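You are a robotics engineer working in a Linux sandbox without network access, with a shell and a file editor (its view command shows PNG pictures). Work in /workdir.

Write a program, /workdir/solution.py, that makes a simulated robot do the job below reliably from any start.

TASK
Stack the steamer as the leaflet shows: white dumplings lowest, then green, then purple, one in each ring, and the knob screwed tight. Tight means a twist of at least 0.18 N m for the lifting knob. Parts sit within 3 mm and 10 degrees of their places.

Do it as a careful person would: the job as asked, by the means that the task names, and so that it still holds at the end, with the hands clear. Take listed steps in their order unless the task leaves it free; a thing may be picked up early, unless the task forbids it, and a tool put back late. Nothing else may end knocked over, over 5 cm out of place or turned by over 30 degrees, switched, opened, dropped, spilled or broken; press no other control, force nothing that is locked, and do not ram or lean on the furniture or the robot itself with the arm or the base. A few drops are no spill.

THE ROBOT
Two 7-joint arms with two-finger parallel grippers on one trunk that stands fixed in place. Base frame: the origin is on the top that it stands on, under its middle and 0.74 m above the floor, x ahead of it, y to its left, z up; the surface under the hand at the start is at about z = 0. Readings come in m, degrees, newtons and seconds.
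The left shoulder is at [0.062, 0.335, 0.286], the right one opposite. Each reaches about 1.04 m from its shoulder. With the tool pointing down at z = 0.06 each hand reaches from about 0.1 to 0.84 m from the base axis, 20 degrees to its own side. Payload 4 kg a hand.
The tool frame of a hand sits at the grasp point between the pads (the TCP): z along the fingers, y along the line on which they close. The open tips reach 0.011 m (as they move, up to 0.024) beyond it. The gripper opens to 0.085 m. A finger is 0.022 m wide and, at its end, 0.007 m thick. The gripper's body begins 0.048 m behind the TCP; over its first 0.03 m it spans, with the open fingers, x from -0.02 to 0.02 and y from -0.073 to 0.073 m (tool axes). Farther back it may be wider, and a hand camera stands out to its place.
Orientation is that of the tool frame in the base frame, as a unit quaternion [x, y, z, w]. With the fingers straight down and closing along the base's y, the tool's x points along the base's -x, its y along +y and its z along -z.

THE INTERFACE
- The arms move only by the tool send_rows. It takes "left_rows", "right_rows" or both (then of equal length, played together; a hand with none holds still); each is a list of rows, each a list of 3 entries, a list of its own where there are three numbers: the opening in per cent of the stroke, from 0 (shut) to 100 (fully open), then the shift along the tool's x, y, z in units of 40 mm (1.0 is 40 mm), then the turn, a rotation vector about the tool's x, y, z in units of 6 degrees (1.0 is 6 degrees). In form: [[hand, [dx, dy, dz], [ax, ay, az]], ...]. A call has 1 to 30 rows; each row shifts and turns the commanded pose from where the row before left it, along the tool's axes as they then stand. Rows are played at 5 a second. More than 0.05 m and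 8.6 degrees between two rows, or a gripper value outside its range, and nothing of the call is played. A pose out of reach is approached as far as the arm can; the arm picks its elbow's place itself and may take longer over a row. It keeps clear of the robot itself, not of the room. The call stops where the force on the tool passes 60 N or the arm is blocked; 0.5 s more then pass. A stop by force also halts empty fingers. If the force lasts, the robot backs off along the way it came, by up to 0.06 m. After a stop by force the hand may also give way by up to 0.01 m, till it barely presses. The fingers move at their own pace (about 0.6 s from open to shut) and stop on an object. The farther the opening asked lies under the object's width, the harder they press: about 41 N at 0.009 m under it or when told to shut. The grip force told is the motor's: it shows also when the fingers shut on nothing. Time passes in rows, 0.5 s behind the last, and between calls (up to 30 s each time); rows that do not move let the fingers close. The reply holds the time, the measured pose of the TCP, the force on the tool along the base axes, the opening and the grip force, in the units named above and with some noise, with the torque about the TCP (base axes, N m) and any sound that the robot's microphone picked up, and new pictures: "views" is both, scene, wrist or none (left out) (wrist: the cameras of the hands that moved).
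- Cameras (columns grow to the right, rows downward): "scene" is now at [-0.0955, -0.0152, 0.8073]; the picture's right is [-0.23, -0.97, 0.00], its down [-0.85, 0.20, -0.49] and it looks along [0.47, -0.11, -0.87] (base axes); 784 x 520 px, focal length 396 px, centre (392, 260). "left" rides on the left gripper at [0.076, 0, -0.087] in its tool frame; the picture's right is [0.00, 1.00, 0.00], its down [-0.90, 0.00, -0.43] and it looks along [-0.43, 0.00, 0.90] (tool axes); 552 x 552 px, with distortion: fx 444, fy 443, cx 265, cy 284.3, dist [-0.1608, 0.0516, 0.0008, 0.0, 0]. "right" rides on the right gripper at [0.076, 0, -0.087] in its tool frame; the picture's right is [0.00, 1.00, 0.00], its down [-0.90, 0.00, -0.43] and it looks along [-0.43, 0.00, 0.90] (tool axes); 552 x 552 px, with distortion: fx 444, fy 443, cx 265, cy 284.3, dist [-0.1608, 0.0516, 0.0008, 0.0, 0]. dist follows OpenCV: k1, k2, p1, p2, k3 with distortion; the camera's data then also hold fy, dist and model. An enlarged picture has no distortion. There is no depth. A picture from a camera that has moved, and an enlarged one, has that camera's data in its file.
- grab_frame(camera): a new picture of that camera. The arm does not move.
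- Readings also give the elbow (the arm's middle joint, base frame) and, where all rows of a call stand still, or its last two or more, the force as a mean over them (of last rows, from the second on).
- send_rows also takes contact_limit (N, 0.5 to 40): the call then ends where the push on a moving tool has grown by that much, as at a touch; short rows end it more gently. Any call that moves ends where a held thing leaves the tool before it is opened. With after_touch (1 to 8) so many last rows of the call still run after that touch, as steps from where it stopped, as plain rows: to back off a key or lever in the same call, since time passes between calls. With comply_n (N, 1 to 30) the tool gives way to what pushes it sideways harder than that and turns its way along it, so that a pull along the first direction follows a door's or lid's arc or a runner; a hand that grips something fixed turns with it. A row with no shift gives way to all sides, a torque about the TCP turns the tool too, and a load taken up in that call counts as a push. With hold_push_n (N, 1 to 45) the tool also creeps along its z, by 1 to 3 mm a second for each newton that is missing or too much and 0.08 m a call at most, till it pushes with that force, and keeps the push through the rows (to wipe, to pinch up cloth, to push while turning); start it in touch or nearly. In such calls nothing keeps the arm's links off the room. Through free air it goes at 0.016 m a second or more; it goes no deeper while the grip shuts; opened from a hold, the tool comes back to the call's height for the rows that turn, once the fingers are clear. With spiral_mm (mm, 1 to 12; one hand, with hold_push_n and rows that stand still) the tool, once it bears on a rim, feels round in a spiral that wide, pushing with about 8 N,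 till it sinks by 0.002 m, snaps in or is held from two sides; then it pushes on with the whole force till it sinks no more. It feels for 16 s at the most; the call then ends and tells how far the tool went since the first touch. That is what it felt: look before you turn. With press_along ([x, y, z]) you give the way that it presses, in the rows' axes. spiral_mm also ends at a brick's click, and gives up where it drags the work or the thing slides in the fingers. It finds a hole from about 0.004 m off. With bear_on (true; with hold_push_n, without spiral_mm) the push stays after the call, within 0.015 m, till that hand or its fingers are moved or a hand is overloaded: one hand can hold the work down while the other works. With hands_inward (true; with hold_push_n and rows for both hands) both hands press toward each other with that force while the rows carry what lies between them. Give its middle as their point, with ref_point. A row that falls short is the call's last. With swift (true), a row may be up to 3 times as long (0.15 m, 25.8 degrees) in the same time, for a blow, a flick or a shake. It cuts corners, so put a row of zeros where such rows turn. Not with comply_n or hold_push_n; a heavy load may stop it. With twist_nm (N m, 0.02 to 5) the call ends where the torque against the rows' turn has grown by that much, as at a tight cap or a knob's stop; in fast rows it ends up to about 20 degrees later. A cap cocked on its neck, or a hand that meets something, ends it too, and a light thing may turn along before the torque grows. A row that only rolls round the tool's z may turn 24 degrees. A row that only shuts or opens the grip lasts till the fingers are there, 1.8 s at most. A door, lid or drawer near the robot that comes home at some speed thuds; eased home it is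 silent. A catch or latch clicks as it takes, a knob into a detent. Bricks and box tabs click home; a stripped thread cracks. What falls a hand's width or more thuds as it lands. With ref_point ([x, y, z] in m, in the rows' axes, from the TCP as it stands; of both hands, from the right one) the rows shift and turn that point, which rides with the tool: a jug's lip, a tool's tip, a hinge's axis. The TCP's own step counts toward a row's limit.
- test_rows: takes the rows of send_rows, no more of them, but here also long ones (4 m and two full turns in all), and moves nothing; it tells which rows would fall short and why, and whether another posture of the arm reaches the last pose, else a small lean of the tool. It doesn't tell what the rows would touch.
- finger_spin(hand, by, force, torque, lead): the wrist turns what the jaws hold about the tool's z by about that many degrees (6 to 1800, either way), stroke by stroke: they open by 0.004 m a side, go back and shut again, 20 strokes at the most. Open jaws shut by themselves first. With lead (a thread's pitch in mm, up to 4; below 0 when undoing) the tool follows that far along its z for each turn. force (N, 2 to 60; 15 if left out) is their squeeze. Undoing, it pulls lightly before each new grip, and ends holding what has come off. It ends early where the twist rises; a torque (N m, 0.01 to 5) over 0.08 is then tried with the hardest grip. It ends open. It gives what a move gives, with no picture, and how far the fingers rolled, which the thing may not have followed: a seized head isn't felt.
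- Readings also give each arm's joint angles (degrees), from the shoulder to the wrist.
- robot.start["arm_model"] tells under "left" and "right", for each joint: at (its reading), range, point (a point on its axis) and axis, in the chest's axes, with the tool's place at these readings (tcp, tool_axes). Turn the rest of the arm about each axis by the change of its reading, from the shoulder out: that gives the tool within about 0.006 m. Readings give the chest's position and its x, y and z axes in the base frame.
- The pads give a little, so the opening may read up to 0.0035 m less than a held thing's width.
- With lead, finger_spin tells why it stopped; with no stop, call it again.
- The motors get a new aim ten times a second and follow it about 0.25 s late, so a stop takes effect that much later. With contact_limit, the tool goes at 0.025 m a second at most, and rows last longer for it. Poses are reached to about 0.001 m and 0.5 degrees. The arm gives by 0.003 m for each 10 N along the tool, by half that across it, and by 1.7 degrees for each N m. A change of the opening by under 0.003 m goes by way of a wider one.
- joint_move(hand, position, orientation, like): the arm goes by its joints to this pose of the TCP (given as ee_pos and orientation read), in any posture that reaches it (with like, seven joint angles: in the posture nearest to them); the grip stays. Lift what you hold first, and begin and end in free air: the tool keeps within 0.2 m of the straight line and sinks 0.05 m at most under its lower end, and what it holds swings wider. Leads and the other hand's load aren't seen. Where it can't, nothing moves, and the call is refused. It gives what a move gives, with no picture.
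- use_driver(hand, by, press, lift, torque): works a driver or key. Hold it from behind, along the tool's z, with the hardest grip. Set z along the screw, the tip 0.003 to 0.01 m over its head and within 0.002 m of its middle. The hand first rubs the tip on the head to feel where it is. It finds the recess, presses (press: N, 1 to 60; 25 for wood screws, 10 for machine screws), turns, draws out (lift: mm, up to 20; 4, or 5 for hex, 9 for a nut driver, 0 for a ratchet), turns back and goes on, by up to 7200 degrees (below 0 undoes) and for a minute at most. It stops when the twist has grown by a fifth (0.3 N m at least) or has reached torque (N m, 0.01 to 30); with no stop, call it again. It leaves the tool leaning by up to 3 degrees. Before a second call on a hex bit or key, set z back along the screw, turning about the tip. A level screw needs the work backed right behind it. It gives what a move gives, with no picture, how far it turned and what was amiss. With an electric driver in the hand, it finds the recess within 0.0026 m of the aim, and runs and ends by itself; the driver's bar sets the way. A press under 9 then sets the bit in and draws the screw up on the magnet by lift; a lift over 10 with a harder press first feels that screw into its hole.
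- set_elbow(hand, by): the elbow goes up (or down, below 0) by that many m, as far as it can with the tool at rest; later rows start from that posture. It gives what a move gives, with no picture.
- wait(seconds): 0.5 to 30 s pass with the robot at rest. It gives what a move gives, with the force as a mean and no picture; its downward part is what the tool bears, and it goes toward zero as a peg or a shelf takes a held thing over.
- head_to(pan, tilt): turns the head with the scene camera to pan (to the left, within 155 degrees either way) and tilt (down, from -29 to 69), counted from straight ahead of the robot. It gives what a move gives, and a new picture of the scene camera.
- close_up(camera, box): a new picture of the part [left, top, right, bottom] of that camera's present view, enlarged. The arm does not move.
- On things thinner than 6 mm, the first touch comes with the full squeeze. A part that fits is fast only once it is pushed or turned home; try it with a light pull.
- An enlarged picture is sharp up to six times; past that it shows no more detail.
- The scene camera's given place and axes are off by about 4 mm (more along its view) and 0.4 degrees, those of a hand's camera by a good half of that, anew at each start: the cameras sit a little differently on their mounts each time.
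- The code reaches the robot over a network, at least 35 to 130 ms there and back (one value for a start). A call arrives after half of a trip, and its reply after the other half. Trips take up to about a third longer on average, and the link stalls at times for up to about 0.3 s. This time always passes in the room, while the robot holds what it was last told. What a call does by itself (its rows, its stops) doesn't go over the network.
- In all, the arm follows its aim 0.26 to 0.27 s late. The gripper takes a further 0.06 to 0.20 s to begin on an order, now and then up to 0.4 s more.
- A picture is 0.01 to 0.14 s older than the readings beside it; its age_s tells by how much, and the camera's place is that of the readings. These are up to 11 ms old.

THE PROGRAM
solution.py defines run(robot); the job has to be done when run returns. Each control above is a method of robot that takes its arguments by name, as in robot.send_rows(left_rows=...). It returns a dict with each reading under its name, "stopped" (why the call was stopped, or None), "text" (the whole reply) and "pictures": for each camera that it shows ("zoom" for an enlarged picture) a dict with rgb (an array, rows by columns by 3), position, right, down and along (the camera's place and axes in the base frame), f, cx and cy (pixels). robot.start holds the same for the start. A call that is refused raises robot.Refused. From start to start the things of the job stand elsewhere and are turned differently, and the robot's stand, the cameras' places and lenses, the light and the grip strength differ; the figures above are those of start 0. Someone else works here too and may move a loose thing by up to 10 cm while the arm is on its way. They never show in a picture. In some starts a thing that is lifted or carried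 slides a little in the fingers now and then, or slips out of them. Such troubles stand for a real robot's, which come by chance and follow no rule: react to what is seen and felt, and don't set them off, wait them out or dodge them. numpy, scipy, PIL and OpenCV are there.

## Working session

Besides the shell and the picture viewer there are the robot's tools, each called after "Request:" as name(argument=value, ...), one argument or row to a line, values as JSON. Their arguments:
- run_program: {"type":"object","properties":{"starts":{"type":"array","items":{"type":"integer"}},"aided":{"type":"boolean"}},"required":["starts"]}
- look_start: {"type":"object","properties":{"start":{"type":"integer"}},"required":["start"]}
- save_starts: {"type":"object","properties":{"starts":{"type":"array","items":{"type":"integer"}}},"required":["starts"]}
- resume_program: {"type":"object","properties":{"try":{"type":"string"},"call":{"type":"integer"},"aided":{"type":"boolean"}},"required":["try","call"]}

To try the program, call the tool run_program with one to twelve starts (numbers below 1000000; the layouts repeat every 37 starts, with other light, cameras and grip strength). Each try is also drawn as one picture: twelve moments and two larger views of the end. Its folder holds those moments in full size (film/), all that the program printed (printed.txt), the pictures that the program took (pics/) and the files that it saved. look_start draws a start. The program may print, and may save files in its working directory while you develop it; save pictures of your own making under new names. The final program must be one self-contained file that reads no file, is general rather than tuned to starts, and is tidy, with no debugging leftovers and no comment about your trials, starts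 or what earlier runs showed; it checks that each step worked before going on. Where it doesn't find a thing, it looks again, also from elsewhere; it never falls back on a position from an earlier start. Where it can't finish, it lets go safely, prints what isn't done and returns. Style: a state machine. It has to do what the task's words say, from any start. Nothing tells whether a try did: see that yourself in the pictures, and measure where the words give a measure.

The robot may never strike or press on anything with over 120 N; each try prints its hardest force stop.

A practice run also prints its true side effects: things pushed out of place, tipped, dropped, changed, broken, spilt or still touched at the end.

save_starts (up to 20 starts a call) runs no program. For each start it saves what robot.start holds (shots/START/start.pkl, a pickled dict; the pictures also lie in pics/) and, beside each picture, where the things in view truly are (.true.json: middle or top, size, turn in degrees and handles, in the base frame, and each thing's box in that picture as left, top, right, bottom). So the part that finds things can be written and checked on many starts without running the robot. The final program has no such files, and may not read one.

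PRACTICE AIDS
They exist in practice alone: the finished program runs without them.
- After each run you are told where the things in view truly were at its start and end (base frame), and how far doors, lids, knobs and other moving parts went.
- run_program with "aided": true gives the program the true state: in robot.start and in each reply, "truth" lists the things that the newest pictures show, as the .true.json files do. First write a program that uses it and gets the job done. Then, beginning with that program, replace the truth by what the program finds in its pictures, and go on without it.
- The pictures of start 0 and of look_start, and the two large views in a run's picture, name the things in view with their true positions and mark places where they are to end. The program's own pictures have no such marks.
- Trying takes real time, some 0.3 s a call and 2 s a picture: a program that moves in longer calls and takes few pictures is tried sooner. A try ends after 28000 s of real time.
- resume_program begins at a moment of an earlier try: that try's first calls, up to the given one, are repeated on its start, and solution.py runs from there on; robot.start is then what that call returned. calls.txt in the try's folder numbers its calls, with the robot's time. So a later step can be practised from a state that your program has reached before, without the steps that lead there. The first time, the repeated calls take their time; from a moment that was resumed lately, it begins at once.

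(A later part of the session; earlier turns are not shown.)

```bash
cd /workdir && ls && wc -l src/* && cat src/1_parts.py src/2_view.py
```

```text
build.py
dev
montage.py
notable.py
ortho.py
pics
runs
short.sh
shots
show.sh
solution.py
src
src_v25
start0
tmp
   158 src/1_parts.py
   448 src/2_view.py
   171 src/3_room.py
   167 src/4_arm.py
   230 src/5_plan.py
   221 src/6_body.py
   176 src/7_bench.py
   747 src/8_job.py
  2318 total
"""Stack the dumpling steamer as its leaflet shows and screw the knob tight.

The file is laid out from the bottom up: the parts, the cameras, the arms, the
route planner, and last the state machine that does the job.

Lengths are in metres and angles in degrees unless a name says otherwise.  A
hand's pose is the vector (x, y, z, azimuth, tilt): the azimuth is where the
hand's camera side points, and a positive tilt swings the fingertips that way.
The line on which the fingers close always stays level.
"""
from contextlib import suppress
from dataclasses import dataclass, field
from enum import Enum, auto
from functools import cached_property
from itertools import product

import cv2
import numpy as np
from scipy.optimize import least_squares
from scipy.spatial.transform import Rotation

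# ---------------------------------------------------------------- the parts

MM = 0.001
UP = np.array([0.0, 0.0, 1.0])
HANDS = ("left", "right")


@dataclass(frozen=True)
class Kind:
    """A kind of part: its outline as (radius, height) in mm, and how it is gripped."""

    name: str
    colour: str
    count: int
    outline: tuple
    width: float = 0.0      # between the pads
    gap: float = 0.0        # how far the fingers open for it
    squeeze: float = 0.0    # the opening asked for to hold it
    foot: float = 0.0       # the pads' lowest corner over the part's base
    tilts: tuple = ()       # the hand's tilts with which it can be put on the stand
    leans: tuple = ()       # how far from upright it can come to rest after a fall

    @property
    def radius(self):
        return max(r for r, _ in self.outline) * MM

    @property
    def height(self):
        return max(h for _, h in self.outline) * MM

    @property
    def waist(self):
        """The height of its widest part."""
        return np.mean([h for r, h in self.outline if r * MM == self.radius]) * MM

    def resting(self, lean, yaw):
        """Its base, counted from the spot under its waist, and its axis when it leans towards `yaw`."""
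        up, out = np.cos(np.radians(lean)), np.sin(np.radians(lean))
        lowest = min(h * up - r * out for r, h in self.outline) * MM
        return -self.waist * out * heading(yaw) - lowest * UP, up * UP + out * heading(yaw)

    def waist_height(self, lean):
        base, axis = self.resting(lean, 0.0)
        return (base + self.waist * axis)[2]

    def ways_to_rest(self, step):
        """Upright and each way of lying, as (lean, yaw)."""
        return [(0, 0.0), *product(self.leans, np.arange(0.0, 360.0, step))]


def dumpling(colour):
    outline = ((16, 0), (18.4, 4), (19.6, 8.5), (19.6, 12.7), (18.3, 17), (15.5, 21.4),
               (10.6, 25.5), (4.4, 30.5))
    return Kind(f"{colour} dumpling", colour, 4, outline, 0.038, 0.054, 0.034, 0.0058,
                (-16, -25, -35), (122, 143))


STAND = Kind("stand", "steel", 1, ((74, 0), (74, 12)))
PLATE = Kind("plate", "steel", 3, ((72, 0), (72, 2)), 0.022, 0.031, 0.0, 0.004, (50,))
SLEEVE = Kind("sleeve", "black", 3, ((11, 0), (11, 31)), 0.022, 0.038, 0.0, 0.012, (50,), (90,))
KNOB = Kind("knob", "red", 1, ((11, 0), (17.4, 5), (17.4, 18), (13, 21), (5, 22.5)),
            0.035, 0.052, 0.0, 0.006, (0,), (90, 180))
BORE = Kind("sleeve's bore", "black", 3, ((6.2, 31),))
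ROD_END = Kind("rod's end", "bright", 1, ((2, 186),))
WHITE, GREEN, PURPLE = DUMPLINGS = tuple(dumpling(c) for c in ("white", "green", "purple"))
SMALL = (*DUMPLINGS, SLEEVE, KNOB)

# The leaflet's steps as (part, tier).
STEPS = tuple((kind, tier) for tier, filling in enumerate(DUMPLINGS)
              for kind in (PLATE, filling, filling, filling, filling, SLEEVE)) + ((KNOB, 3),)

COLLAR_TOP = 0.028          # the lowest plate rests here
TIER = 0.048                # one hub and one sleeve
HUB_HEIGHT = 0.017
PLATE_SKIN = 0.002
RING_CIRCLE = 0.046
ROD_SIDE = 0.008
ROD_SHOULDER = 0.166        # the square section ends here
ROD_TOP = 0.186
KNOB_LOOSE = 0.179          # the knob's base when it rests on the thread's first turn
TRAY_FLOOR = 0.004
TRAY_RIM = 0.0135
TALLEST = 0.031             # of the small parts
TABLE_WIDTH = 1.195
LEAFLET_WIDTH = 0.42
LEAFLET_LENGTH = 0.31
LEAFLET_LEAN = 28.0


def heading(azimuth):
    """The level unit vector(s) at that azimuth."""
    angle = np.radians(azimuth)
    return np.stack([np.cos(angle), np.sin(angle), np.zeros_like(angle)], -1)


def bearing(vector):
    return np.degrees(np.arctan2(vector[..., 1], vector[..., 0]))


def wrap(angle, period=360.0):
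    return (angle + period / 2) % period - period / 2


def apart(a, b):
    """The level distance between two places."""
    return np.hypot(a[..., 0] - b[..., 0], a[..., 1] - b[..., 1])


def about_z(angle):
    return Rotation.from_euler("z", angle, degrees=True).as_matrix()


def plate_dots():
    """The steam holes of a plate whose rings lie along x and y, from the middle of its base."""
    ring = [RING_CIRCLE * heading(0) + radius * heading(angle)
            for radius, step in ((0.006, 90), (0.013, 30)) for angle in range(0, 360, step)]
    between = [radius * heading(angle) for radius, angle in
               ((0.030, 45), (0.042, 45), (0.054, 45), (0.064, 37), (0.064, 53))]
    quarter = np.array(ring + between) + PLATE_SKIN * UP
    return np.vstack([quarter @ about_z(90 * k).T for k in range(4)])


PLATE_DOTS = plate_dots()
RING_DOTS = PLATE_DOTS[:16] - PLATE_DOTS[:16].mean(0)


@dataclass(eq=False)
class Thing:
    """One part in the room: the spot under its middle, its yaw, and its lean towards that yaw."""

    kind: Kind
    at: np.ndarray
    yaw: float = 0.0
    lean: float = 0.0
    doubtful: bool = False  # it may have fallen over, and has not been looked at for that
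    misses: int = 0         # how often the fingers have failed to grip it


# ---------------------------------------------------------------- the cameras

def band(value, low, high, soft):
    """1 well inside the bounds, 0 well outside, and a ramp of width `soft` across each."""
    return np.clip(np.minimum(value - low, high - value) / soft + 0.5, 0, 1)


def lookup(image, pixels, outside=0.0):
    """The image's values at these (..., 2) pixel places."""
    flat = pixels.reshape(-1, 2).astype(np.float32)
    padded = np.resize(flat, (-(-len(flat) // 1024), 1024, 2))
    values = cv2.remap(image, padded, None, cv2.INTER_LINEAR, borderValue=outside)
    return values.reshape(-1, *image.shape[2:])[:len(flat)].reshape(*pixels.shape[:-1], *image.shape[2:])


class View:
    """A picture with its camera.

    `mount` corrects the camera's place (a shift and a rotation vector in its own axes),
    `tint` is the tone that the table's wood has in this camera.  `robot` (spheres as x, y, z,
    radius) and `blinds` (convex bodies, each as points) hide what lies behind them.
    """

    def __init__(self, picture, mount=np.zeros(6), tint=np.zeros(3), robot=(), blinds=()):
        self.picture = picture
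        self.size = np.array(picture["rgb"].shape[1::-1])
        axes = np.column_stack([picture["right"], picture["down"], picture["along"]])
        self.position = np.asarray(picture["position"], float) + axes @ mount[:3]
        self.axes = axes @ Rotation.from_rotvec(mount[3:]).as_matrix()
        self.focal = np.array([picture["f"], picture.get("fy", picture["f"])])
        self.centre = np.array([picture["cx"], picture["cy"]])
        self.lens = np.asarray(picture.get("dist", np.zeros(5)), float)
        self.tint = tint
        self.robot = robot
        self.blinds = blinds
        self.maps = {}

    def project(self, points):
        """The pixels of these points; far outside the picture for those it cannot show."""
        local = (points - self.position) @ self.axes
        depth = np.maximum(local[..., 2], 1e-6)
        x, y = np.clip(local[..., 0] / depth, -3, 3), np.clip(local[..., 1] / depth, -3, 3)
        if self.lens.any():
            k1, k2, p1, p2, k3 = self.lens
            r2 = np.minimum(x * x + y * y, 1.5)
            scale = 1 + r2 * (k1 + r2 * (k2 + r2 * k3))
            x, y = (x * scale + 2 * p1 * x * y + p2 * (r2 + 2 * x * x),
                    y * scale + p1 * (r2 + 2 * y * y) + 2 * p2 * x * y)
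        return np.stack([x, y], -1) * self.focal + self.centre

    def on_plane(self, pixels, point, normal=UP):
        """Where the rays through these pixels meet a plane."""
        flat = ((pixels - self.centre) / self.focal).reshape(-1, 1, 2)
        ideal = cv2.undistortPointsIter(flat, np.eye(3), self.lens, None, None, (3, 20, 1e-8))
        rays = np.column_stack([ideal[:, 0], np.ones(len(flat))]) @ self.axes.T
        return self.position + rays * ((point - self.position) @ normal / (rays @ normal))[:, None]

    def scale_at(self, point):
        """Pixels for each metre at that point."""
        return self.focal[0] / max((point - self.position) @ self.axes[:, 2], 0.02)

    def sample(self, image, points):
        return lookup(image, self.project(points))

    @cached_property
    def smooth(self):
        return cv2.GaussianBlur(self.picture["rgb"].astype(np.float32), (0, 0), 0.7)

    @cached_property
    def tone(self):
        """Logarithms of red to green, of blue to green and of the brightness, less the tint."""
        red, green, blue = cv2.split(self.smooth + 4)
        tone = np.log(np.dstack([red / green, blue / green, (red + green + blue) / 3]))
        return (tone - self.tint).astype(np.float32)

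    @cached_property
    def clear(self):
        """1 where neither the robot nor a blind hides the parts on the table."""
        mask = np.ones(self.size[::-1], np.float32)
        for *centre, radius in self.robot:
            radius += 0.0015 + 0.15 * radius
            offset = centre - self.position
            distance = np.linalg.norm(offset)
            if offset @ self.axes[:, 2] < 0.25 * distance or distance < 1.3 * radius:
                continue
            across = np.linalg.svd(offset[None])[2][1:]
            rim = heading(np.arange(0, 360, 22.5))[:, :2] @ across
            rim *= radius / np.sqrt(1 - (radius / distance) ** 2)
            rim = np.maximum(centre + rim, (-np.inf, -np.inf, TALLEST))
            cv2.fillConvexPoly(mask, cv2.convexHull(self.project(rim).astype(np.int32)), 0)
        for points in self.blinds:
            offsets = points - self.position
            points = points[offsets @ self.axes[:, 2] > 0.4 * np.linalg.norm(offsets, axis=1)]
            if len(points) > 3:
                cv2.fillConvexPoly(mask, cv2.convexHull(self.project(points).astype(np.int32)), 0)
        return mask

    def likeness(self, colour):
        """How well each pixel fits a colour, from 0 to 1."""
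        if colour not in self.maps:
            self.maps[colour] = likeness(self.tone, colour).astype(np.float32)
        return self.maps[colour]

    def relief(self, colour):
        """A map that falls by about 1 or more across the edge of a part of that colour."""
        if (colour, "relief") not in self.maps:
            self.maps[colour, "relief"] = relief(self.tone, colour).astype(np.float32)
        return self.maps[colour, "relief"]


def likeness(tone, colour):
    red, blue, light = np.moveaxis(tone, -1, 0)
    far = 9.0
    if colour == "wood":
        return band(red, -0.07, 0.14, 0.02) * band(blue, -0.22, 0.11, 0.02) * band(light, -0.6, far, 0.1)
    if colour == "green":
        return band(red, -far, -0.2, 0.15) * band(blue, -far, -0.17, 0.2)
    if colour == "purple":
        return band(red, 0.07, 0.5, 0.12) * band(blue, 0.4, far, 0.2)
    if colour == "red":
        return band(red, 0.42, far, 0.3) * band(light, -1.9, far, 0.2)
    if colour == "blue":
        return band(red, -far, -0.29, 0.06) * band(blue, 0.3, far, 0.06)
    if colour == "white":
        return band(red, -0.27, -0.04, 0.05) * band(blue, 0.03, 0.33, 0.06) * band(light, -0.6, far, 0.2)
    grey = band(red, -0.29, -0.04, 0.05) * band(blue, 0.11, 0.42, 0.06)
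    if colour == "steel":
        return grey * band(light, -0.5, far, 0.1)
    if colour == "slate":
        return np.maximum(grey * band(light, -far, -0.3, 0.1), band(light, -far, -1.0, 0.1))
    dark = band(light, -far, -0.85, 0.3) * band(red, -0.45, 0.25, 0.1)
    return np.maximum(dark, grey * band(light, -far, -0.5, 0.2))


def relief(tone, colour):
    red, blue, light = np.moveaxis(tone, -1, 0)
    if colour == "white":
        return -np.sqrt(((red + 0.12) / 0.09) ** 2 + ((blue - 0.15) / 0.09) ** 2 + (np.minimum(light + 0.2, 0) / 0.35) ** 2)
    if colour == "black":
        return likeness(tone, colour) - light / 0.8
    if colour == "steel":
        return likeness(tone, colour)
    if colour == "bright":
        return light / 0.3
    return {"green": -red - blue, "purple": red + blue, "red": red}[colour] / 0.6


def level_grid(centre, half_size, step):
    """Points of a level square grid; rows run along x and columns along y."""
    ticks = np.arange(-half_size, half_size + step / 2, step)
    x, y = np.meshgrid(ticks, ticks, indexing="ij")
    return centre + np.stack([x, y, np.zeros_like(x)], -1)


def wood_tint(view, points):
    """The tone of the table top: the commonest of the warm tones at these places."""
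    tones = view.sample(view.tone, points)[view.sample(view.clear, points) > 0.99]
    warmth = tones[:, 0] - tones[:, 1]
    tint = np.median(tones[warmth >= np.percentile(warmth, 80)], 0)
    for _ in range(5):
        gaps = np.linalg.norm(tones[:, :2] - tint[:2], axis=1)
        tint = np.median(tones[gaps <= max(0.12, gaps.min())], 0)
    return view.tint + tint


def peaks(score, spacing, least):
    """The local maxima of a map that reach `least`, highest first, as (row, column)."""
    score = score.copy()
    found = []
    while score.max() >= least and len(found) < 40:
        row, column = np.unravel_index(np.argmax(score), score.shape)
        found.append((row, column))
        cv2.circle(score, (int(column), int(row)), int(spacing), -1, -1)
    return found


def disc_score(like, valid, inner, outer):
    """How much more a disc fits a colour than the band round it, over the valid cells."""
    reach = int(np.ceil(outer[1]))
    radius = np.hypot(*np.mgrid[-reach:reach + 1, -reach:reach + 1])
    means = []
    for kernel in (radius <= inner, (radius >= outer[0]) & (radius <= outer[1])):
        kernel = (kernel / kernel.sum()).astype(np.float32)
        means.append(cv2.filter2D(like * valid, -1, kernel)
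                     / np.maximum(cv2.filter2D(valid, -1, kernel), 0.4))
    return means[0] - means[1]


# -- round parts, by their outlines

def outline(view, kind, base, axis=UP, count=72):
    """Points on a part's outline as this camera sees it, and their outward normals in the picture."""
    across = np.linalg.svd(np.asarray(axis)[None])[2][1:]
    circle = heading(np.arange(0, 360, 7.5))[:, :2] @ across
    points = np.vstack([base + MM * (r * circle + h * axis) for r, h in kind.outline])
    pixels = view.project(points)
    hull = cv2.convexHull(pixels.astype(np.float32), returnPoints=False)[:, 0]
    hull = np.append(hull, hull[0])
    way = np.append(0, np.cumsum(np.linalg.norm(np.diff(pixels[hull], axis=0), axis=1)))
    stops = np.linspace(0, way[-1], count, endpoint=False)
    rim = np.column_stack([np.interp(stops, way, points[hull, k]) for k in range(3)])
    pixels = view.project(rim)
    along = np.roll(pixels, -1, 0) - np.roll(pixels, 1, 0)
    normals = along[:, ::-1] * [1, -1] / (np.linalg.norm(along, axis=1)[:, None] + 1e-9)
    return rim, normals * np.sign(np.sum(normals * (pixels - pixels.mean(0))))


def edge_fit(view, colour, rim, normals, shifts, reach):
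    """For each shift of an outline: the share of it that lies on an edge of that colour, and the
    share that is in view."""
    pixels = view.project(rim + shifts[:, None])
    inside, outside = pixels - reach * normals, pixels + reach * normals
    seen = lookup(view.clear, outside)
    edge = np.tanh(1.5 * np.maximum(lookup(view.relief(colour), inside) - lookup(view.relief(colour), outside), 0))
    in_view = seen.mean(1)
    return (edge * seen).mean(1) / np.maximum(in_view, 0.35), in_view


def fit_outline(view, kind, base, axis=UP, span=0.008, ways=np.eye(3)[:2]):
    """Slide a part along two directions till its outline fits the picture.

    Returns its base, the share of the outline that fits and the share that is in view.
    """
    scale = view.scale_at(base)
    while True:
        rim, normals = outline(view, kind, base, axis)
        shifts = level_grid(np.zeros(3), span, span / 6).reshape(-1, 3)[:, :2] @ ways
        reach = max(1.6, span / 6 * scale)
        score, in_view = edge_fit(view, kind.colour, rim, normals, shifts, reach)
        near_best = np.maximum(score - 0.97 * score.max(), 0) + 1e-12
        if span * scale < 3:
            best = np.argmax(score)
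            return base + near_best @ shifts / near_best.sum(), score[best], in_view[best]
        base = base + shifts[np.argmax(score)]
        span /= 3


def colour_shares(view, kind, base, axis=UP):
    """The shares of a part's visible face, and of a band round it, that have its colour."""
    rim, normals = outline(view, kind, base, axis, 36)
    pixels, scale = view.project(rim), view.scale_at(base)
    face = np.vstack([pixels.mean(0) + share * (pixels - pixels.mean(0)) for share in (0.3, 0.55, 0.8)])
    around = np.vstack([pixels + normals * (1.5 + gap * scale) for gap in (0.002, 0.005)])
    return [(lookup(view.likeness(kind.colour), where) * lookup(view.clear, where)).sum()
            / max(lookup(view.clear, where).sum(), 20) for where in (face, around)]


def fit_small(view, kind, near):
    """Like `fit_outline` for an upright small part, and whether it stands out from what is round it.

    A sleeve on dark ground is known by its bore, if the view is close enough to show that.
    """
    base, fit, in_view = fit_outline(view, kind, near, span=0.009)
    stands_out = colour_shares(view, kind, base)[1] < (fit - 0.62 if kind is SLEEVE else 0.35)
    if kind is SLEEVE and (fit < 0.8 or not stands_out) and view.scale_at(near) > 1000:
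        by_bore = fit_outline(view, BORE, near, span=0.009)
        if by_bore[1] > max(fit + 0.1, 0.88):
            return *by_bore, True
    return base, fit, in_view, stands_out


def likely_places(view, room, kind, centre, half_size):
    """Where a square of the table shows a patch like a small part's, or like a sleeve's bore."""
    step = 0.002
    cues = [(view.likeness(kind.colour), 0.015, 0.85 * kind.radius, kind.radius + np.array([0.008, 0.016]))]
    if kind is SLEEVE:
        cues.append((view.relief("black"), TRAY_FLOOR + SLEEVE.height, 0.0045, np.array([0.0075, 0.01])))
    places = []
    for image, height, inner, outer in cues:
        grid = level_grid(np.array([*centre[:2], height]), half_size, step)
        pixels = view.project(grid)
        score = disc_score(lookup(image, pixels), lookup(view.clear, pixels), inner / step, outer / step)
        score *= room.on_table(grid) * (lookup(view.likeness(kind.colour), pixels) > 0.5)
        places += [grid[cell] for cell in peaks(score, 1.6 * kind.radius / step, 0.3)]
    return places


def find_small(view, bench, kind, centre, half_size):
    """The bases of the upright parts of a small kind in a square of the table, the clearest first."""
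    found = []
    for place in likely_places(view, bench.room, kind, centre, half_size):
        base, fit, in_view, stands_out = fit_small(view, kind, np.array([*place[:2], bench.floor(place)]))
        face = colour_shares(view, kind, base)[0]
        # Dark edges and the robot's own fingers can pass for half a sleeve.
        if (fit > 0.5 and face > 0.65 and stands_out and in_view > (0.8 if kind is SLEEVE else 0.45)
                and all(apart(base, other) > 1.6 * kind.radius for _, other in found)):
            found.append((fit * face * min(in_view + 0.2, 1), base))
    return [base for _, base in sorted(found, key=lambda entry: -entry[0])]


# -- plates, by their steam holes

def find_dots(view, centre, half_size):
    """The pixels of the small dark dots on a level steel face round `centre`."""
    step = 0.0004
    grid = level_grid(centre, half_size, step)
    pixels = view.project(grid)
    grey = lookup(view.smooth.mean(2), pixels)
    kernel = cv2.getStructuringElement(cv2.MORPH_ELLIPSE, (13, 13))
    around = cv2.morphologyEx(grey, cv2.MORPH_CLOSE, kernel)
    depth = (around - grey) / (around + 10)
    mask = (depth > np.maximum(0.55 * cv2.dilate(depth, kernel), 0.12)) & (around > 45)
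    count, _, stats, middles = cv2.connectedComponentsWithStats(mask.astype(np.uint8))
    width, height, area = stats[1:, 2:].T
    round_dot = ((area >= 10) & (np.maximum(width, height) <= 12)
                 & (np.maximum(width, height) <= 1.8 * np.minimum(width, height))
                 & (area > 0.55 * width * height))
    middles = middles[1:][round_dot]
    if not len(middles):
        return np.zeros((0, 2))
    return view.project(lookup(grid.astype(np.float32), middles).astype(float))


def plate_axes(yaw, lean):
    """A plate's axes for its yaw and a small lean (a level rotation vector in radians)."""
    return Rotation.from_rotvec([*lean, 0]).as_matrix() @ about_z(yaw)


@dataclass
class PlateFit:
    at: np.ndarray
    yaw: float
    axes: np.ndarray
    dots: np.ndarray        # the matched dots, in the plate's own axes
    pixels: np.ndarray

    @property
    def lean(self):
        return np.degrees(np.arccos(min(self.axes[2, 2], 1)))


def match_dots(view, pixels, at, axes, within):
    """Pairs of a plate's dots and the pixels that lie on them."""
    local = (view.on_plane(pixels, at + PLATE_SKIN * axes[:, 2], axes[:, 2]) - at) @ axes
    gaps = apart(local[:, None], PLATE_DOTS[None])
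    paired = gaps.min(1) < within
    return PLATE_DOTS[gaps.argmin(1)[paired]], pixels[paired]


def vote_plate(view, pixels, near, span, lean):
    """The base and yaw of a plate with this lean that explain the most dots."""
    axes = plate_axes(0, lean)
    local = ((view.on_plane(pixels, near + PLATE_SKIN * axes[:, 2], axes[:, 2]) - near) @ axes)[:, :2]
    cell = 0.001
    cells = 2 * int(span / cell) + 1
    best = (0, near, 0.0)
    for yaw in np.arange(0, 90, 1.5):
        middles = (local[:, None] - (PLATE_DOTS @ about_z(yaw).T)[None, :, :2]).reshape(-1, 2)
        index = np.round(middles / cell).astype(int) + cells // 2
        index = index[((index >= 0) & (index < cells)).all(1)]
        votes = np.bincount(index @ [cells, 1], minlength=cells * cells).reshape(cells, cells)
        votes = cv2.GaussianBlur(votes.astype(np.float32), (3, 3), 0.9)
        if votes.max() > best[0]:
            middle = (np.array(np.unravel_index(np.argmax(votes), votes.shape)) - cells // 2) * cell
            best = (votes.max(), near + axes[:, :2] @ middle, yaw)
    return best


def find_plate(view, near, span, free=False, leans=((0.0, 0.0),), least=22):
    """Find a plate whose base is within `span` of `near`.

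    It is taken as level and at that height unless `free`.  `leans` are the leans to start from.
    """
    pixels = find_dots(view, near + PLATE_SKIN * UP, span + PLATE.radius)
    if len(pixels) < least:
        return None
    (_, at, yaw), lean = max(((vote_plate(view, pixels, near, span, lean), lean) for lean in leans),
                             key=lambda entry: entry[0][0])
    values = np.array([*at, np.radians(yaw), *lean])
    loose = [0, 1, 2, 3, 4, 5] if free else [0, 1, 3]

    def pose(some):
        values[loose] = some
        return values[:3].copy(), plate_axes(np.degrees(values[3]), values[4:])

    def misses(some):
        at, axes = pose(some)
        return (view.project(at + dots @ axes.T) - seen).ravel()

    for within in (0.0018, 0.0015, 0.001):
        dots, seen = match_dots(view, pixels, *pose(values[loose]), within)
        if len(dots) < least:
            return None
        pose(least_squares(misses, values[loose], loss="soft_l1", x_scale=0.01).x)
    at, axes = pose(values[loose])
    return PlateFit(at, np.degrees(values[3]), axes, dots, seen)


def calibrate_mount(sightings, height):
    """A hand camera's mount from several (view, PlateFit) of one plate that lies level at that height.

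    Returns the mount and the worst miss, counted in the arm's usual errors.
    """
    def misses(mount):
        places, turns = [], []
        for view, fit in sightings:
            mounted = View(view.picture, mount)
            turn = mounted.axes @ view.axes.T
            axes = turn @ fit.axes
            places.append(mounted.position + turn @ (fit.at - view.position))
            turns.append([*axes[:2, 2], np.radians(wrap(bearing(axes[:, 0]) - sightings[0][1].yaw, 90))])
        places = places - np.append(np.mean(places, 0)[:2], height)
        turns = turns - np.mean(turns, 0) * UP
        return np.concatenate([places.ravel() / 0.0004, turns.ravel() / 0.0026, mount[:3] / 0.0025, mount[3:] / 0.004])

    result = least_squares(misses, np.zeros(6), x_scale=0.001)
    return result.x, np.abs(result.fun[:-6]).max()


def align_mount(sightings):
    """The scene camera's mount from (picture, pixel, true place) of a few things.

    One of them may have been moved since its picture, so each is also left out in turn.
    """
    def misses(mount, trusted):
        gaps = [View(picture, mount).on_plane(pixel, place)[0, :2] - place[:2]
                for picture, pixel, place in trusted]
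        left_out = [4.0 * (len(sightings) - len(trusted))]
        return np.concatenate([np.ravel(gaps) / 0.0007, mount[:3] / 0.008, mount[3:] / 0.008, left_out])

    fits = [least_squares(misses, np.zeros(6), x_scale=0.001, args=(sightings[:k] + sightings[k + 1:],))
            for k in range(len(sightings) + 1)]
    return min(fits, key=lambda fit: fit.cost).x


# -- the rod, by its square section seen from above

def fit_rod(view, near):
    """The rod's middle and the yaw of its faces, and how clearly they show."""
    side = np.linspace(-0.42, 0.42, 12) * ROD_SIDE
    light = view.tone[..., 2].copy()
    centre, yaw, span, turn = np.array([*near[:2], ROD_SHOULDER]), 45.0, 0.003, 45.0
    for _ in range(3):
        shifts = level_grid(np.zeros(3), span, span / 8).reshape(-1, 1, 3)
        reach = max(span / 8, 0.00015)
        options = []
        for angle in yaw + np.linspace(-turn, turn, 19):
            normals = np.repeat(heading(angle + np.arange(0, 360, 90)), len(side), 0)
            rim = centre + normals * ROD_SIDE / 2 + np.cross(UP, normals) * np.tile(side, 4)[:, None]
            step = (view.sample(light, rim + shifts + reach * normals)
                    - view.sample(light, rim + shifts - reach * normals))
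            score = (np.abs(step) / (np.abs(step) + 0.3)).mean(1)
            options.append((score.max(), angle, centre + shifts[np.argmax(score), 0]))
        score, yaw, centre = max(options, key=lambda entry: entry[0])
        span, turn = span / 4, turn / 5
    return centre * [1, 1, 0], yaw, score
```

```bash
cd /workdir && cat src/3_room.py src/4_arm.py
```

```text
# ---------------------------------------------------------------- the room

@dataclass
class Box:
    centre: np.ndarray
    half: np.ndarray
    axes: np.ndarray = field(default_factory=lambda: np.eye(3))

    def local(self, points):
        return (points - self.centre) @ self.axes

    def face(self):
        """Points all over the side that faces the box's -x."""
        ticks = np.linspace(-1, 1, 30)
        face = np.stack(np.meshgrid([-1], ticks, ticks), -1).reshape(-1, 3)
        return self.centre + face * self.half @ self.axes.T

    def distance(self, points):
        beyond = np.abs(self.local(points)) - self.half
        return np.linalg.norm(np.maximum(beyond, 0), axis=-1) + np.minimum(beyond.max(-1), 0)


def box_between(low, high):
    low, high = np.array(low), np.array(high)
    return Box((low + high) / 2, (high - low) / 2)


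@dataclass
class Room:
    """The table's edges, and the leaflet and trays on it."""

    back: float
    left: float
    right: float
    leaflet: Box
    trays: list

    def floor(self, point):
        """The height of the surface under a place."""
        on_tray = any((np.abs(tray.local(point)[:2]) < tray.half[:2]).all() for tray in self.trays)
        return TRAY_FLOOR if on_tray else 0.0

    def on_table(self, points):
        x, y = points[..., 0], points[..., 1]
        return (x > -0.04) & (x < self.back - 0.015) & (y > self.right + 0.015) & (y < self.left - 0.005)

    def furniture(self):
        """The walls, the counter on the left with what stands on it, and the leaflet."""
        foot = self.leaflet.centre - self.leaflet.half[2] * self.leaflet.axes[:, 2]
        ahead = heading(bearing(self.leaflet.axes[:, 0]))
        prop = Box(foot + 0.15 * ahead + 0.05 * UP, np.array([0.08, LEAFLET_WIDTH / 2, 0.05]),
                   about_z(bearing(ahead)))
        counter = box_between((self.back - 0.63, self.left - 0.012, -1), (2, 2, 0.18))
        cooker = box_between((self.back - 0.37, self.left + 0.01, -1), (2, 2, 0.43))
        clutter = box_between((self.back - 0.55, self.left + 0.09, -1), (2, 2, 2))
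        return [box_between((self.back, -2, -1), (2, 2, 2)), box_between((-2, -2, -1), (2, self.right, 2)),
                counter, cooker, clutter, self.leaflet, prop]

    def rims(self):
        boxes = []
        for tray, along, side in product(self.trays, (0, 1), (-1, 1)):
            half = tray.half.copy()
            half[along] = 0.003
            boxes.append(Box(tray.centre + side * (tray.half[along] - 0.003) * tray.axes[:, along],
                             half, tray.axes))
        return boxes


def fit_tray(views, tray):
    """The tray with each of its sides moved to where the wood begins in these views."""
    shifts = np.arange(-0.02, 0.0205, 0.001)
    options = []
    for turn in np.arange(-2, 2.1, 0.5):
        axes, score, sides = about_z(turn) @ tray.axes, 0.0, []
        for along, side in product((0, 1), (-1, 1)):
            out = side * axes[:, along]
            line = tray.centre * [1, 1, 0] + tray.half[along] * out
            points = (line + shifts[:, None, None] * out
                      + np.linspace(-0.85, 0.85, 50)[:, None] * tray.half[1 - along] * axes[:, 1 - along])
            steps = -0.5 * np.abs(shifts)
            for view in views:
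                edge = points + TRAY_RIM * UP * ((view.position - line) @ out < 0)
                inside, outside = (view.sample(view.likeness("wood"), edge + way * out) for way in (-0.002, 0.002))
                steps = steps + ((outside - inside) * view.sample(view.clear, edge)).mean(1)
            score += steps.max()
            sides.append(side * (tray.half[along] + shifts[np.argmax(steps)]))
        low, high = np.reshape(sides, (2, 2)).T
        options.append((score, Box(tray.centre + axes[:, :2] @ (low + high) / 2,
                                   np.append((high - low) / 2, tray.half[2]), axes)))
    return max(options, key=lambda option: option[0])[1]


class TableMap:
    """The colours of the table from above, gathered from several views."""

    STEP = 0.003

    def __init__(self, views):
        self.views = views
        self.grid = level_grid(np.array([0.4, 0.0, 0.006]), 0.96, self.STEP)[140:-140]
        self.x, self.y = self.grid[:, 0, 0], self.grid[0, :, 1]
        pixels = [view.project(self.grid) for view in views]
        seen = [lookup(view.clear, where) for view, where in zip(views, pixels)]
        self.valid = (sum(seen) > 0.9).astype(np.float32)
        self.like = {
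            colour: self.valid * sum(lookup(view.likeness(colour), where) * weight
                                     for view, where, weight in zip(views, pixels, seen))
            / np.maximum(sum(seen), 0.9)
            for colour in ("wood", "steel", "blue", "slate")}

    def edges(self):
        """The table's back, left and right edges: those that take in the most of its colours."""
        gain = self.like["wood"] + self.like["blue"] - 0.25 * self.valid
        total = np.cumsum(gain[(self.x > 0.0) & (self.x < 0.75)].sum(0))
        width = round(TABLE_WIDTH / self.STEP)
        right = np.argmax(total[width:] - total[:-width])
        rows = self.x > 0.3
        back = np.argmax(np.cumsum((gain + 0.1 * self.valid)[rows, right:right + width].sum(1)))
        return self.x[rows][back], self.y[right + width], self.y[right]

    def leaflet(self, back, left, right):
        """The leaflet, by the straight foot of a pale sheet of its width."""
        half, depth, front = round(LEAFLET_WIDTH / 2 / self.STEP), 12, 5
        kernel = np.zeros((2 * depth + 1, 2 * half + 25), np.float32)
        kernel[depth:, 12:-12] = 2 / ((depth + 1) * (2 * half + 1))
        kernel[depth - front:depth, 12:-12] = -1 / (front * (2 * half + 1))
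        kernel[depth:, :10] = kernel[depth:, -10:] = -0.25 / (10 * (depth + 1))
        pale = self.like["steel"] + 0.5 * (1 - self.valid)
        allowed = np.outer((self.x > 0.3) & (self.x < back - 0.08), (self.y > right) & (self.y < left))
        options = []
        for yaw in np.arange(-12, 13, 1.5):
            padded = np.pad(kernel, ((20, 20), (5, 5)))
            middle = (padded.shape[1] // 2, padded.shape[0] // 2)
            turned = cv2.warpAffine(padded, cv2.getRotationMatrix2D(middle, yaw, 1), padded.shape[::-1])
            score = cv2.filter2D(pale, -1, turned) * allowed
            options.append((score.max(), yaw, np.unravel_index(np.argmax(score), score.shape)))
        _, yaw, cell = max(options)
        axes = about_z(yaw) @ Rotation.from_euler("y", LEAFLET_LEAN, degrees=True).as_matrix()
        half = np.array([0.003, LEAFLET_WIDTH / 2 + 0.005, LEAFLET_LENGTH / 2])
        return Box(self.grid[cell] * [1, 1, 0] + half[2] * axes[:, 2], half, axes)

    def tray(self, colour, table):
        """The largest patch of that colour on the table as a tray, or None."""
        mask = ((self.like[colour] > 0.5) & table).astype(np.uint8)
        thin = 9 if colour == "slate" else 2
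        mask = cv2.morphologyEx(mask, cv2.MORPH_CLOSE, np.ones((3, 3)))
        mask = cv2.morphologyEx(mask, cv2.MORPH_OPEN, cv2.getStructuringElement(cv2.MORPH_ELLIPSE, (thin, thin)))
        count, labels, stats, _ = cv2.connectedComponentsWithStats(mask)
        if count < 2 or stats[1:, 4].max() * self.STEP ** 2 < 0.01:
            return None
        cells = self.grid[labels == 1 + np.argmax(stats[1:, 4])]
        middle, size, yaw = cv2.minAreaRect(cells[:, :2].astype(np.float32))
        rough = Box(np.array([*middle, TRAY_RIM / 2]), np.array([*size, TRAY_RIM]) / 2, about_z(yaw))
        return fit_tray(self.views, rough)

    def room(self):
        edges = self.edges()
        room = Room(*edges, self.leaflet(*edges), [])
        table = room.on_table(self.grid) & (room.leaflet.distance(self.grid) > 0.008)
        table &= room.furniture()[-1].distance(self.grid) > 0.05
        room.trays = [tray for tray in (self.tray("blue", table), self.tray("slate", table)) if tray]
        return room

    def discs(self, room):
        """The middles of the steel discs: the plates and the stand's foot."""
        cells = PLATE.radius / self.STEP
        score = disc_score(self.like["steel"], self.valid, cells - 1, (cells + 2, cells + 5))
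        score *= room.on_table(self.grid)
        return [self.grid[cell] * [1, 1, 0] for cell in peaks(score, 1.5 * cells, 0.4)]


# ---------------------------------------------------------------- the arms

STROKE = 0.085
PAD_HALF_WIDTH = 0.011
CAMERA_PLACE = np.array([0.0757, 0.0, -0.0873])
CAMERA_LEAN = 25.5          # at this tilt a hand's camera looks straight down


def tool_axes(poses):
    """The tool's axes, as columns, for (..., 5) poses."""
    ahead, tilt = heading(poses[..., 3]), np.radians(poses[..., 4:5])
    x = np.cos(tilt) * ahead + np.sin(tilt) * UP
    z = np.sin(tilt) * ahead - np.cos(tilt) * UP
    return np.stack([x, np.cross(z, x), z], -1)


def pose_of(position, axes):
    return np.array([*position, bearing(np.cross(UP, axes[:, 1])),
                     np.degrees(np.arctan2(axes[2, 0], -axes[2, 2]))])


def pose_with(point_in_tool, point, azimuth, tilt):
    """The poses at that azimuth and tilt that bring a point of the tool to `point`."""
    azimuth, tilt = np.broadcast_arrays(azimuth, tilt)
    poses = np.zeros((*azimuth.shape, 5))
    poses[..., 3], poses[..., 4] = azimuth, tilt
    poses[..., :3] = point - (tool_axes(poses) @ point_in_tool[..., None])[..., 0]
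    return poses


def shifted(poses, shift):
    poses = np.array(poses, float)
    poses[..., :3] += shift
    return poses


def at_height(poses, height):
    poses = np.array(poses, float)
    poses[..., 2] = height
    return poses


def tip_reach(opening):
    """How far the fingertips stand beyond the TCP at this opening."""
    return 0.0243 - 0.057 + np.sqrt(0.057 ** 2 - (opening / 2 - 0.006) ** 2)


def hand_spheres(opening):
    """The hand as spheres (x, y, z, radius) in the tool's axes; the fingers come first."""
    inner, tip = opening / 2 / MM, tip_reach(opening) / MM
    finger = [(x, inner + 3.5, tip - 3.5, 3.7) for x in (-7.5, 0, 7.5)]
    finger += [(x, inner + 7, tip - back, 7.5) for x in (-4.5, 4.5) for back in (12, 22, 32)]
    links = [(x, y, z, r) for x in (-7, 7) for y, z, r in
             ((inner + 12, tip - 42, 12), (inner + 21, tip - 52, 12), (inner / 2 + 37, -52, 13),
              (inner / 4 + 48, -70, 13), (48, -86, 13), (inner / 2 + 15, -48, 12))]
    links += [(0, 20, -68, 22), (0, 22, -92, 23), (55, 26, -149, 25)]
    middle = [(0, 0, -112, 41), (-40, 0, -93, 16), (-40, 0, -109, 16), (82, 0, -98, 21),
              (55, 0, -116, 16), (55, 0, -149, 24), (0, 0, -150, 45), (0, 0, -195, 46),
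              (0, 0, -245, 48), (0, 0, -305, 57)]
    mirrored = [(x, side * y, z, r) for x, y, z, r in finger + links for side in (-1, 1)]
    return np.array(mirrored + middle) * MM


FINGER_SPHERES = 18


def placed_spheres(spheres, position, axes):
    centres = position[..., None, :] + spheres[:, :3] @ np.swapaxes(axes, -1, -2)
    return np.concatenate([centres, np.broadcast_to(spheres[:, 3:], (*centres.shape[:-1], 1))], -1)


def chain(start, end, radii):
    """Spheres of these radii, evenly spaced between two points."""
    share = np.linspace(0, 1, len(radii))[:, None]
    centres = start[..., None, :] * (1 - share) + end[..., None, :] * share
    return np.concatenate([centres, np.broadcast_to(np.array(radii)[:, None], (*centres.shape[:-1], 1))], -1)


# The trunk: its foot, the bracket on it, the pole and the head.
TRUNK = np.vstack([
    [(0, 0, 0, 0.054), (0, 0, 0.025, 0.054), (0, 0, 0.062, 0.044), (-0.12, 0, 0.82, 0.09)],
    *(chain(np.array([-0.02, y, 0.095]), np.array([0.056, y, 0.095]), [0.016] * 5) for y in (-0.013, 0.013)),
    chain(np.array([-0.01, 0, 0.11]), np.array([-0.16, 0, 0.74]), [0.022] * 24)])


class Arm:
    """The kinematics of one arm, for many postures at once.  Joint angles are in radians."""

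    UPPER_SPHERES = 9

    def __init__(self, start, name):
        model = start["arm_model"][name]
        origin, chest = np.array(start["chest position"]), np.array(start["chest axes"])
        self.name = name
        self.zero, self.limits = np.radians(model["at"]), np.radians(model["range"])
        self.points = origin + np.array(model["point"]) @ chest
        self.axes = np.array(model["axis"]) @ chest
        self.axes /= np.linalg.norm(self.axes, axis=1)[:, None]
        self.cross = np.cross(np.eye(3)[None], self.axes[:, None])
        self.tcp = origin + np.array(model["tcp"]) @ chest
        self.tool = Rotation.from_matrix((np.array(model["tool_axes"]) @ chest).T).as_matrix()
        self.foot = self.points[0] * [1, 1, 0]
        self.pillar = chain(self.foot, self.foot + self.points[1, 2] * UP, [0.05] * 8 + [0.056, 0.06, 0.06])

    def forward(self, joints):
        """The TCP, the tool's axes, and each joint's point and axis."""
        turn, shift = np.broadcast_to(np.eye(3), (len(joints), 3, 3)), np.zeros((len(joints), 3))
        points, axes = [], []
        for point, axis, cross, angle in zip(self.points, self.axes, self.cross, (joints - self.zero).T):
            points.append(turn @ point + shift)
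            axes.append(turn @ axis)
            turn = turn @ (np.eye(3) + np.sin(angle)[:, None, None] * cross
                           + (1 - np.cos(angle))[:, None, None] * (cross @ cross))
            shift = points[-1] - turn @ point
        return turn @ self.tcp + shift, turn @ self.tool, np.stack(points, 1), np.stack(axes, 1)

    def follow(self, joints, poses):
        """The postures (n, m, 7) in which the arm passes through (n, m, 5) poses with the least
        motion of its joints, their joint points, and whether each way is reached throughout."""
        postures, places, reached = [], [], np.ones(len(joints), bool)
        for pose in np.swapaxes(poses, 0, 1):
            goal = tool_axes(pose)
            for rounds_left in (2, 1, 0):
                tcp, tool, points, axes = self.forward(joints)
                turn = np.cross(np.swapaxes(tool, 1, 2), np.swapaxes(goal, 1, 2)).sum(1) / 2
                error = np.hstack([pose[:, :3] - tcp, 0.3 * turn])
                jacobian = np.concatenate([np.cross(axes, tcp[:, None] - points), 0.3 * axes], 2)
                square = np.swapaxes(jacobian, 1, 2) @ jacobian + 2e-5 * np.eye(6)
                step = (jacobian @ np.linalg.solve(square, error[..., None]))[..., 0]
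                joints = joints + step / np.maximum(np.abs(step).max(1) / 0.5, 1)[:, None]
            reached &= np.linalg.norm(error, axis=1) < 0.003
            postures.append(joints)
            places.append(points)
        return np.stack(postures, 1), np.stack(places, 1), reached

    def margin(self, joints):
        """How far the nearest joint is from the end of its range, in degrees.

        The last of the elbow's range gives little reach, and counts for less.
        """
        down = (joints - self.limits[:, 0]) * [1, 1, 1, 0.4, 1, 1, 1]
        return np.degrees(np.minimum(down, self.limits[:, 1] - joints).min(-1))

    def link_spheres(self, points):
        """The upper arm (first) and the forearm as spheres."""
        upper = chain(points[..., 1, :], points[..., 3, :], [0.056] * 8 + [0.064])
        fore = chain(points[..., 3, :], points[..., 5, :], [0.05] * 7)[..., 1:-1, :]
        return np.concatenate([upper, fore], -2)

    def spheres(self, joints, opening):
        """The whole arm in one posture, without its pillar."""
        tcp, tool, points, _ = self.forward(joints[None])
        return np.vstack([placed_spheres(hand_spheres(opening), tcp[0], tool[0]), self.link_spheres(points[0])])

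    def rest_posture(self, outward):
        """The arm folded high above its pillar, turned outward by that many degrees."""
        swing = outward * np.sign(self.foot[1]) * np.sign(self.axes[0, 2])
        return np.radians([swing, -20, 0, 96, 0, 104, 0])

    def ready_posture(self):
        """The arm high and leaning forward, so that reaching out need not spin its shoulder round."""
        return self.rest_posture(-10) + np.radians([0, 32, 0, -18, 0, -14, 0])

    def pose_at(self, joints):
        return pose_of(*(part[0] for part in self.forward(joints[None])[:2]))
```

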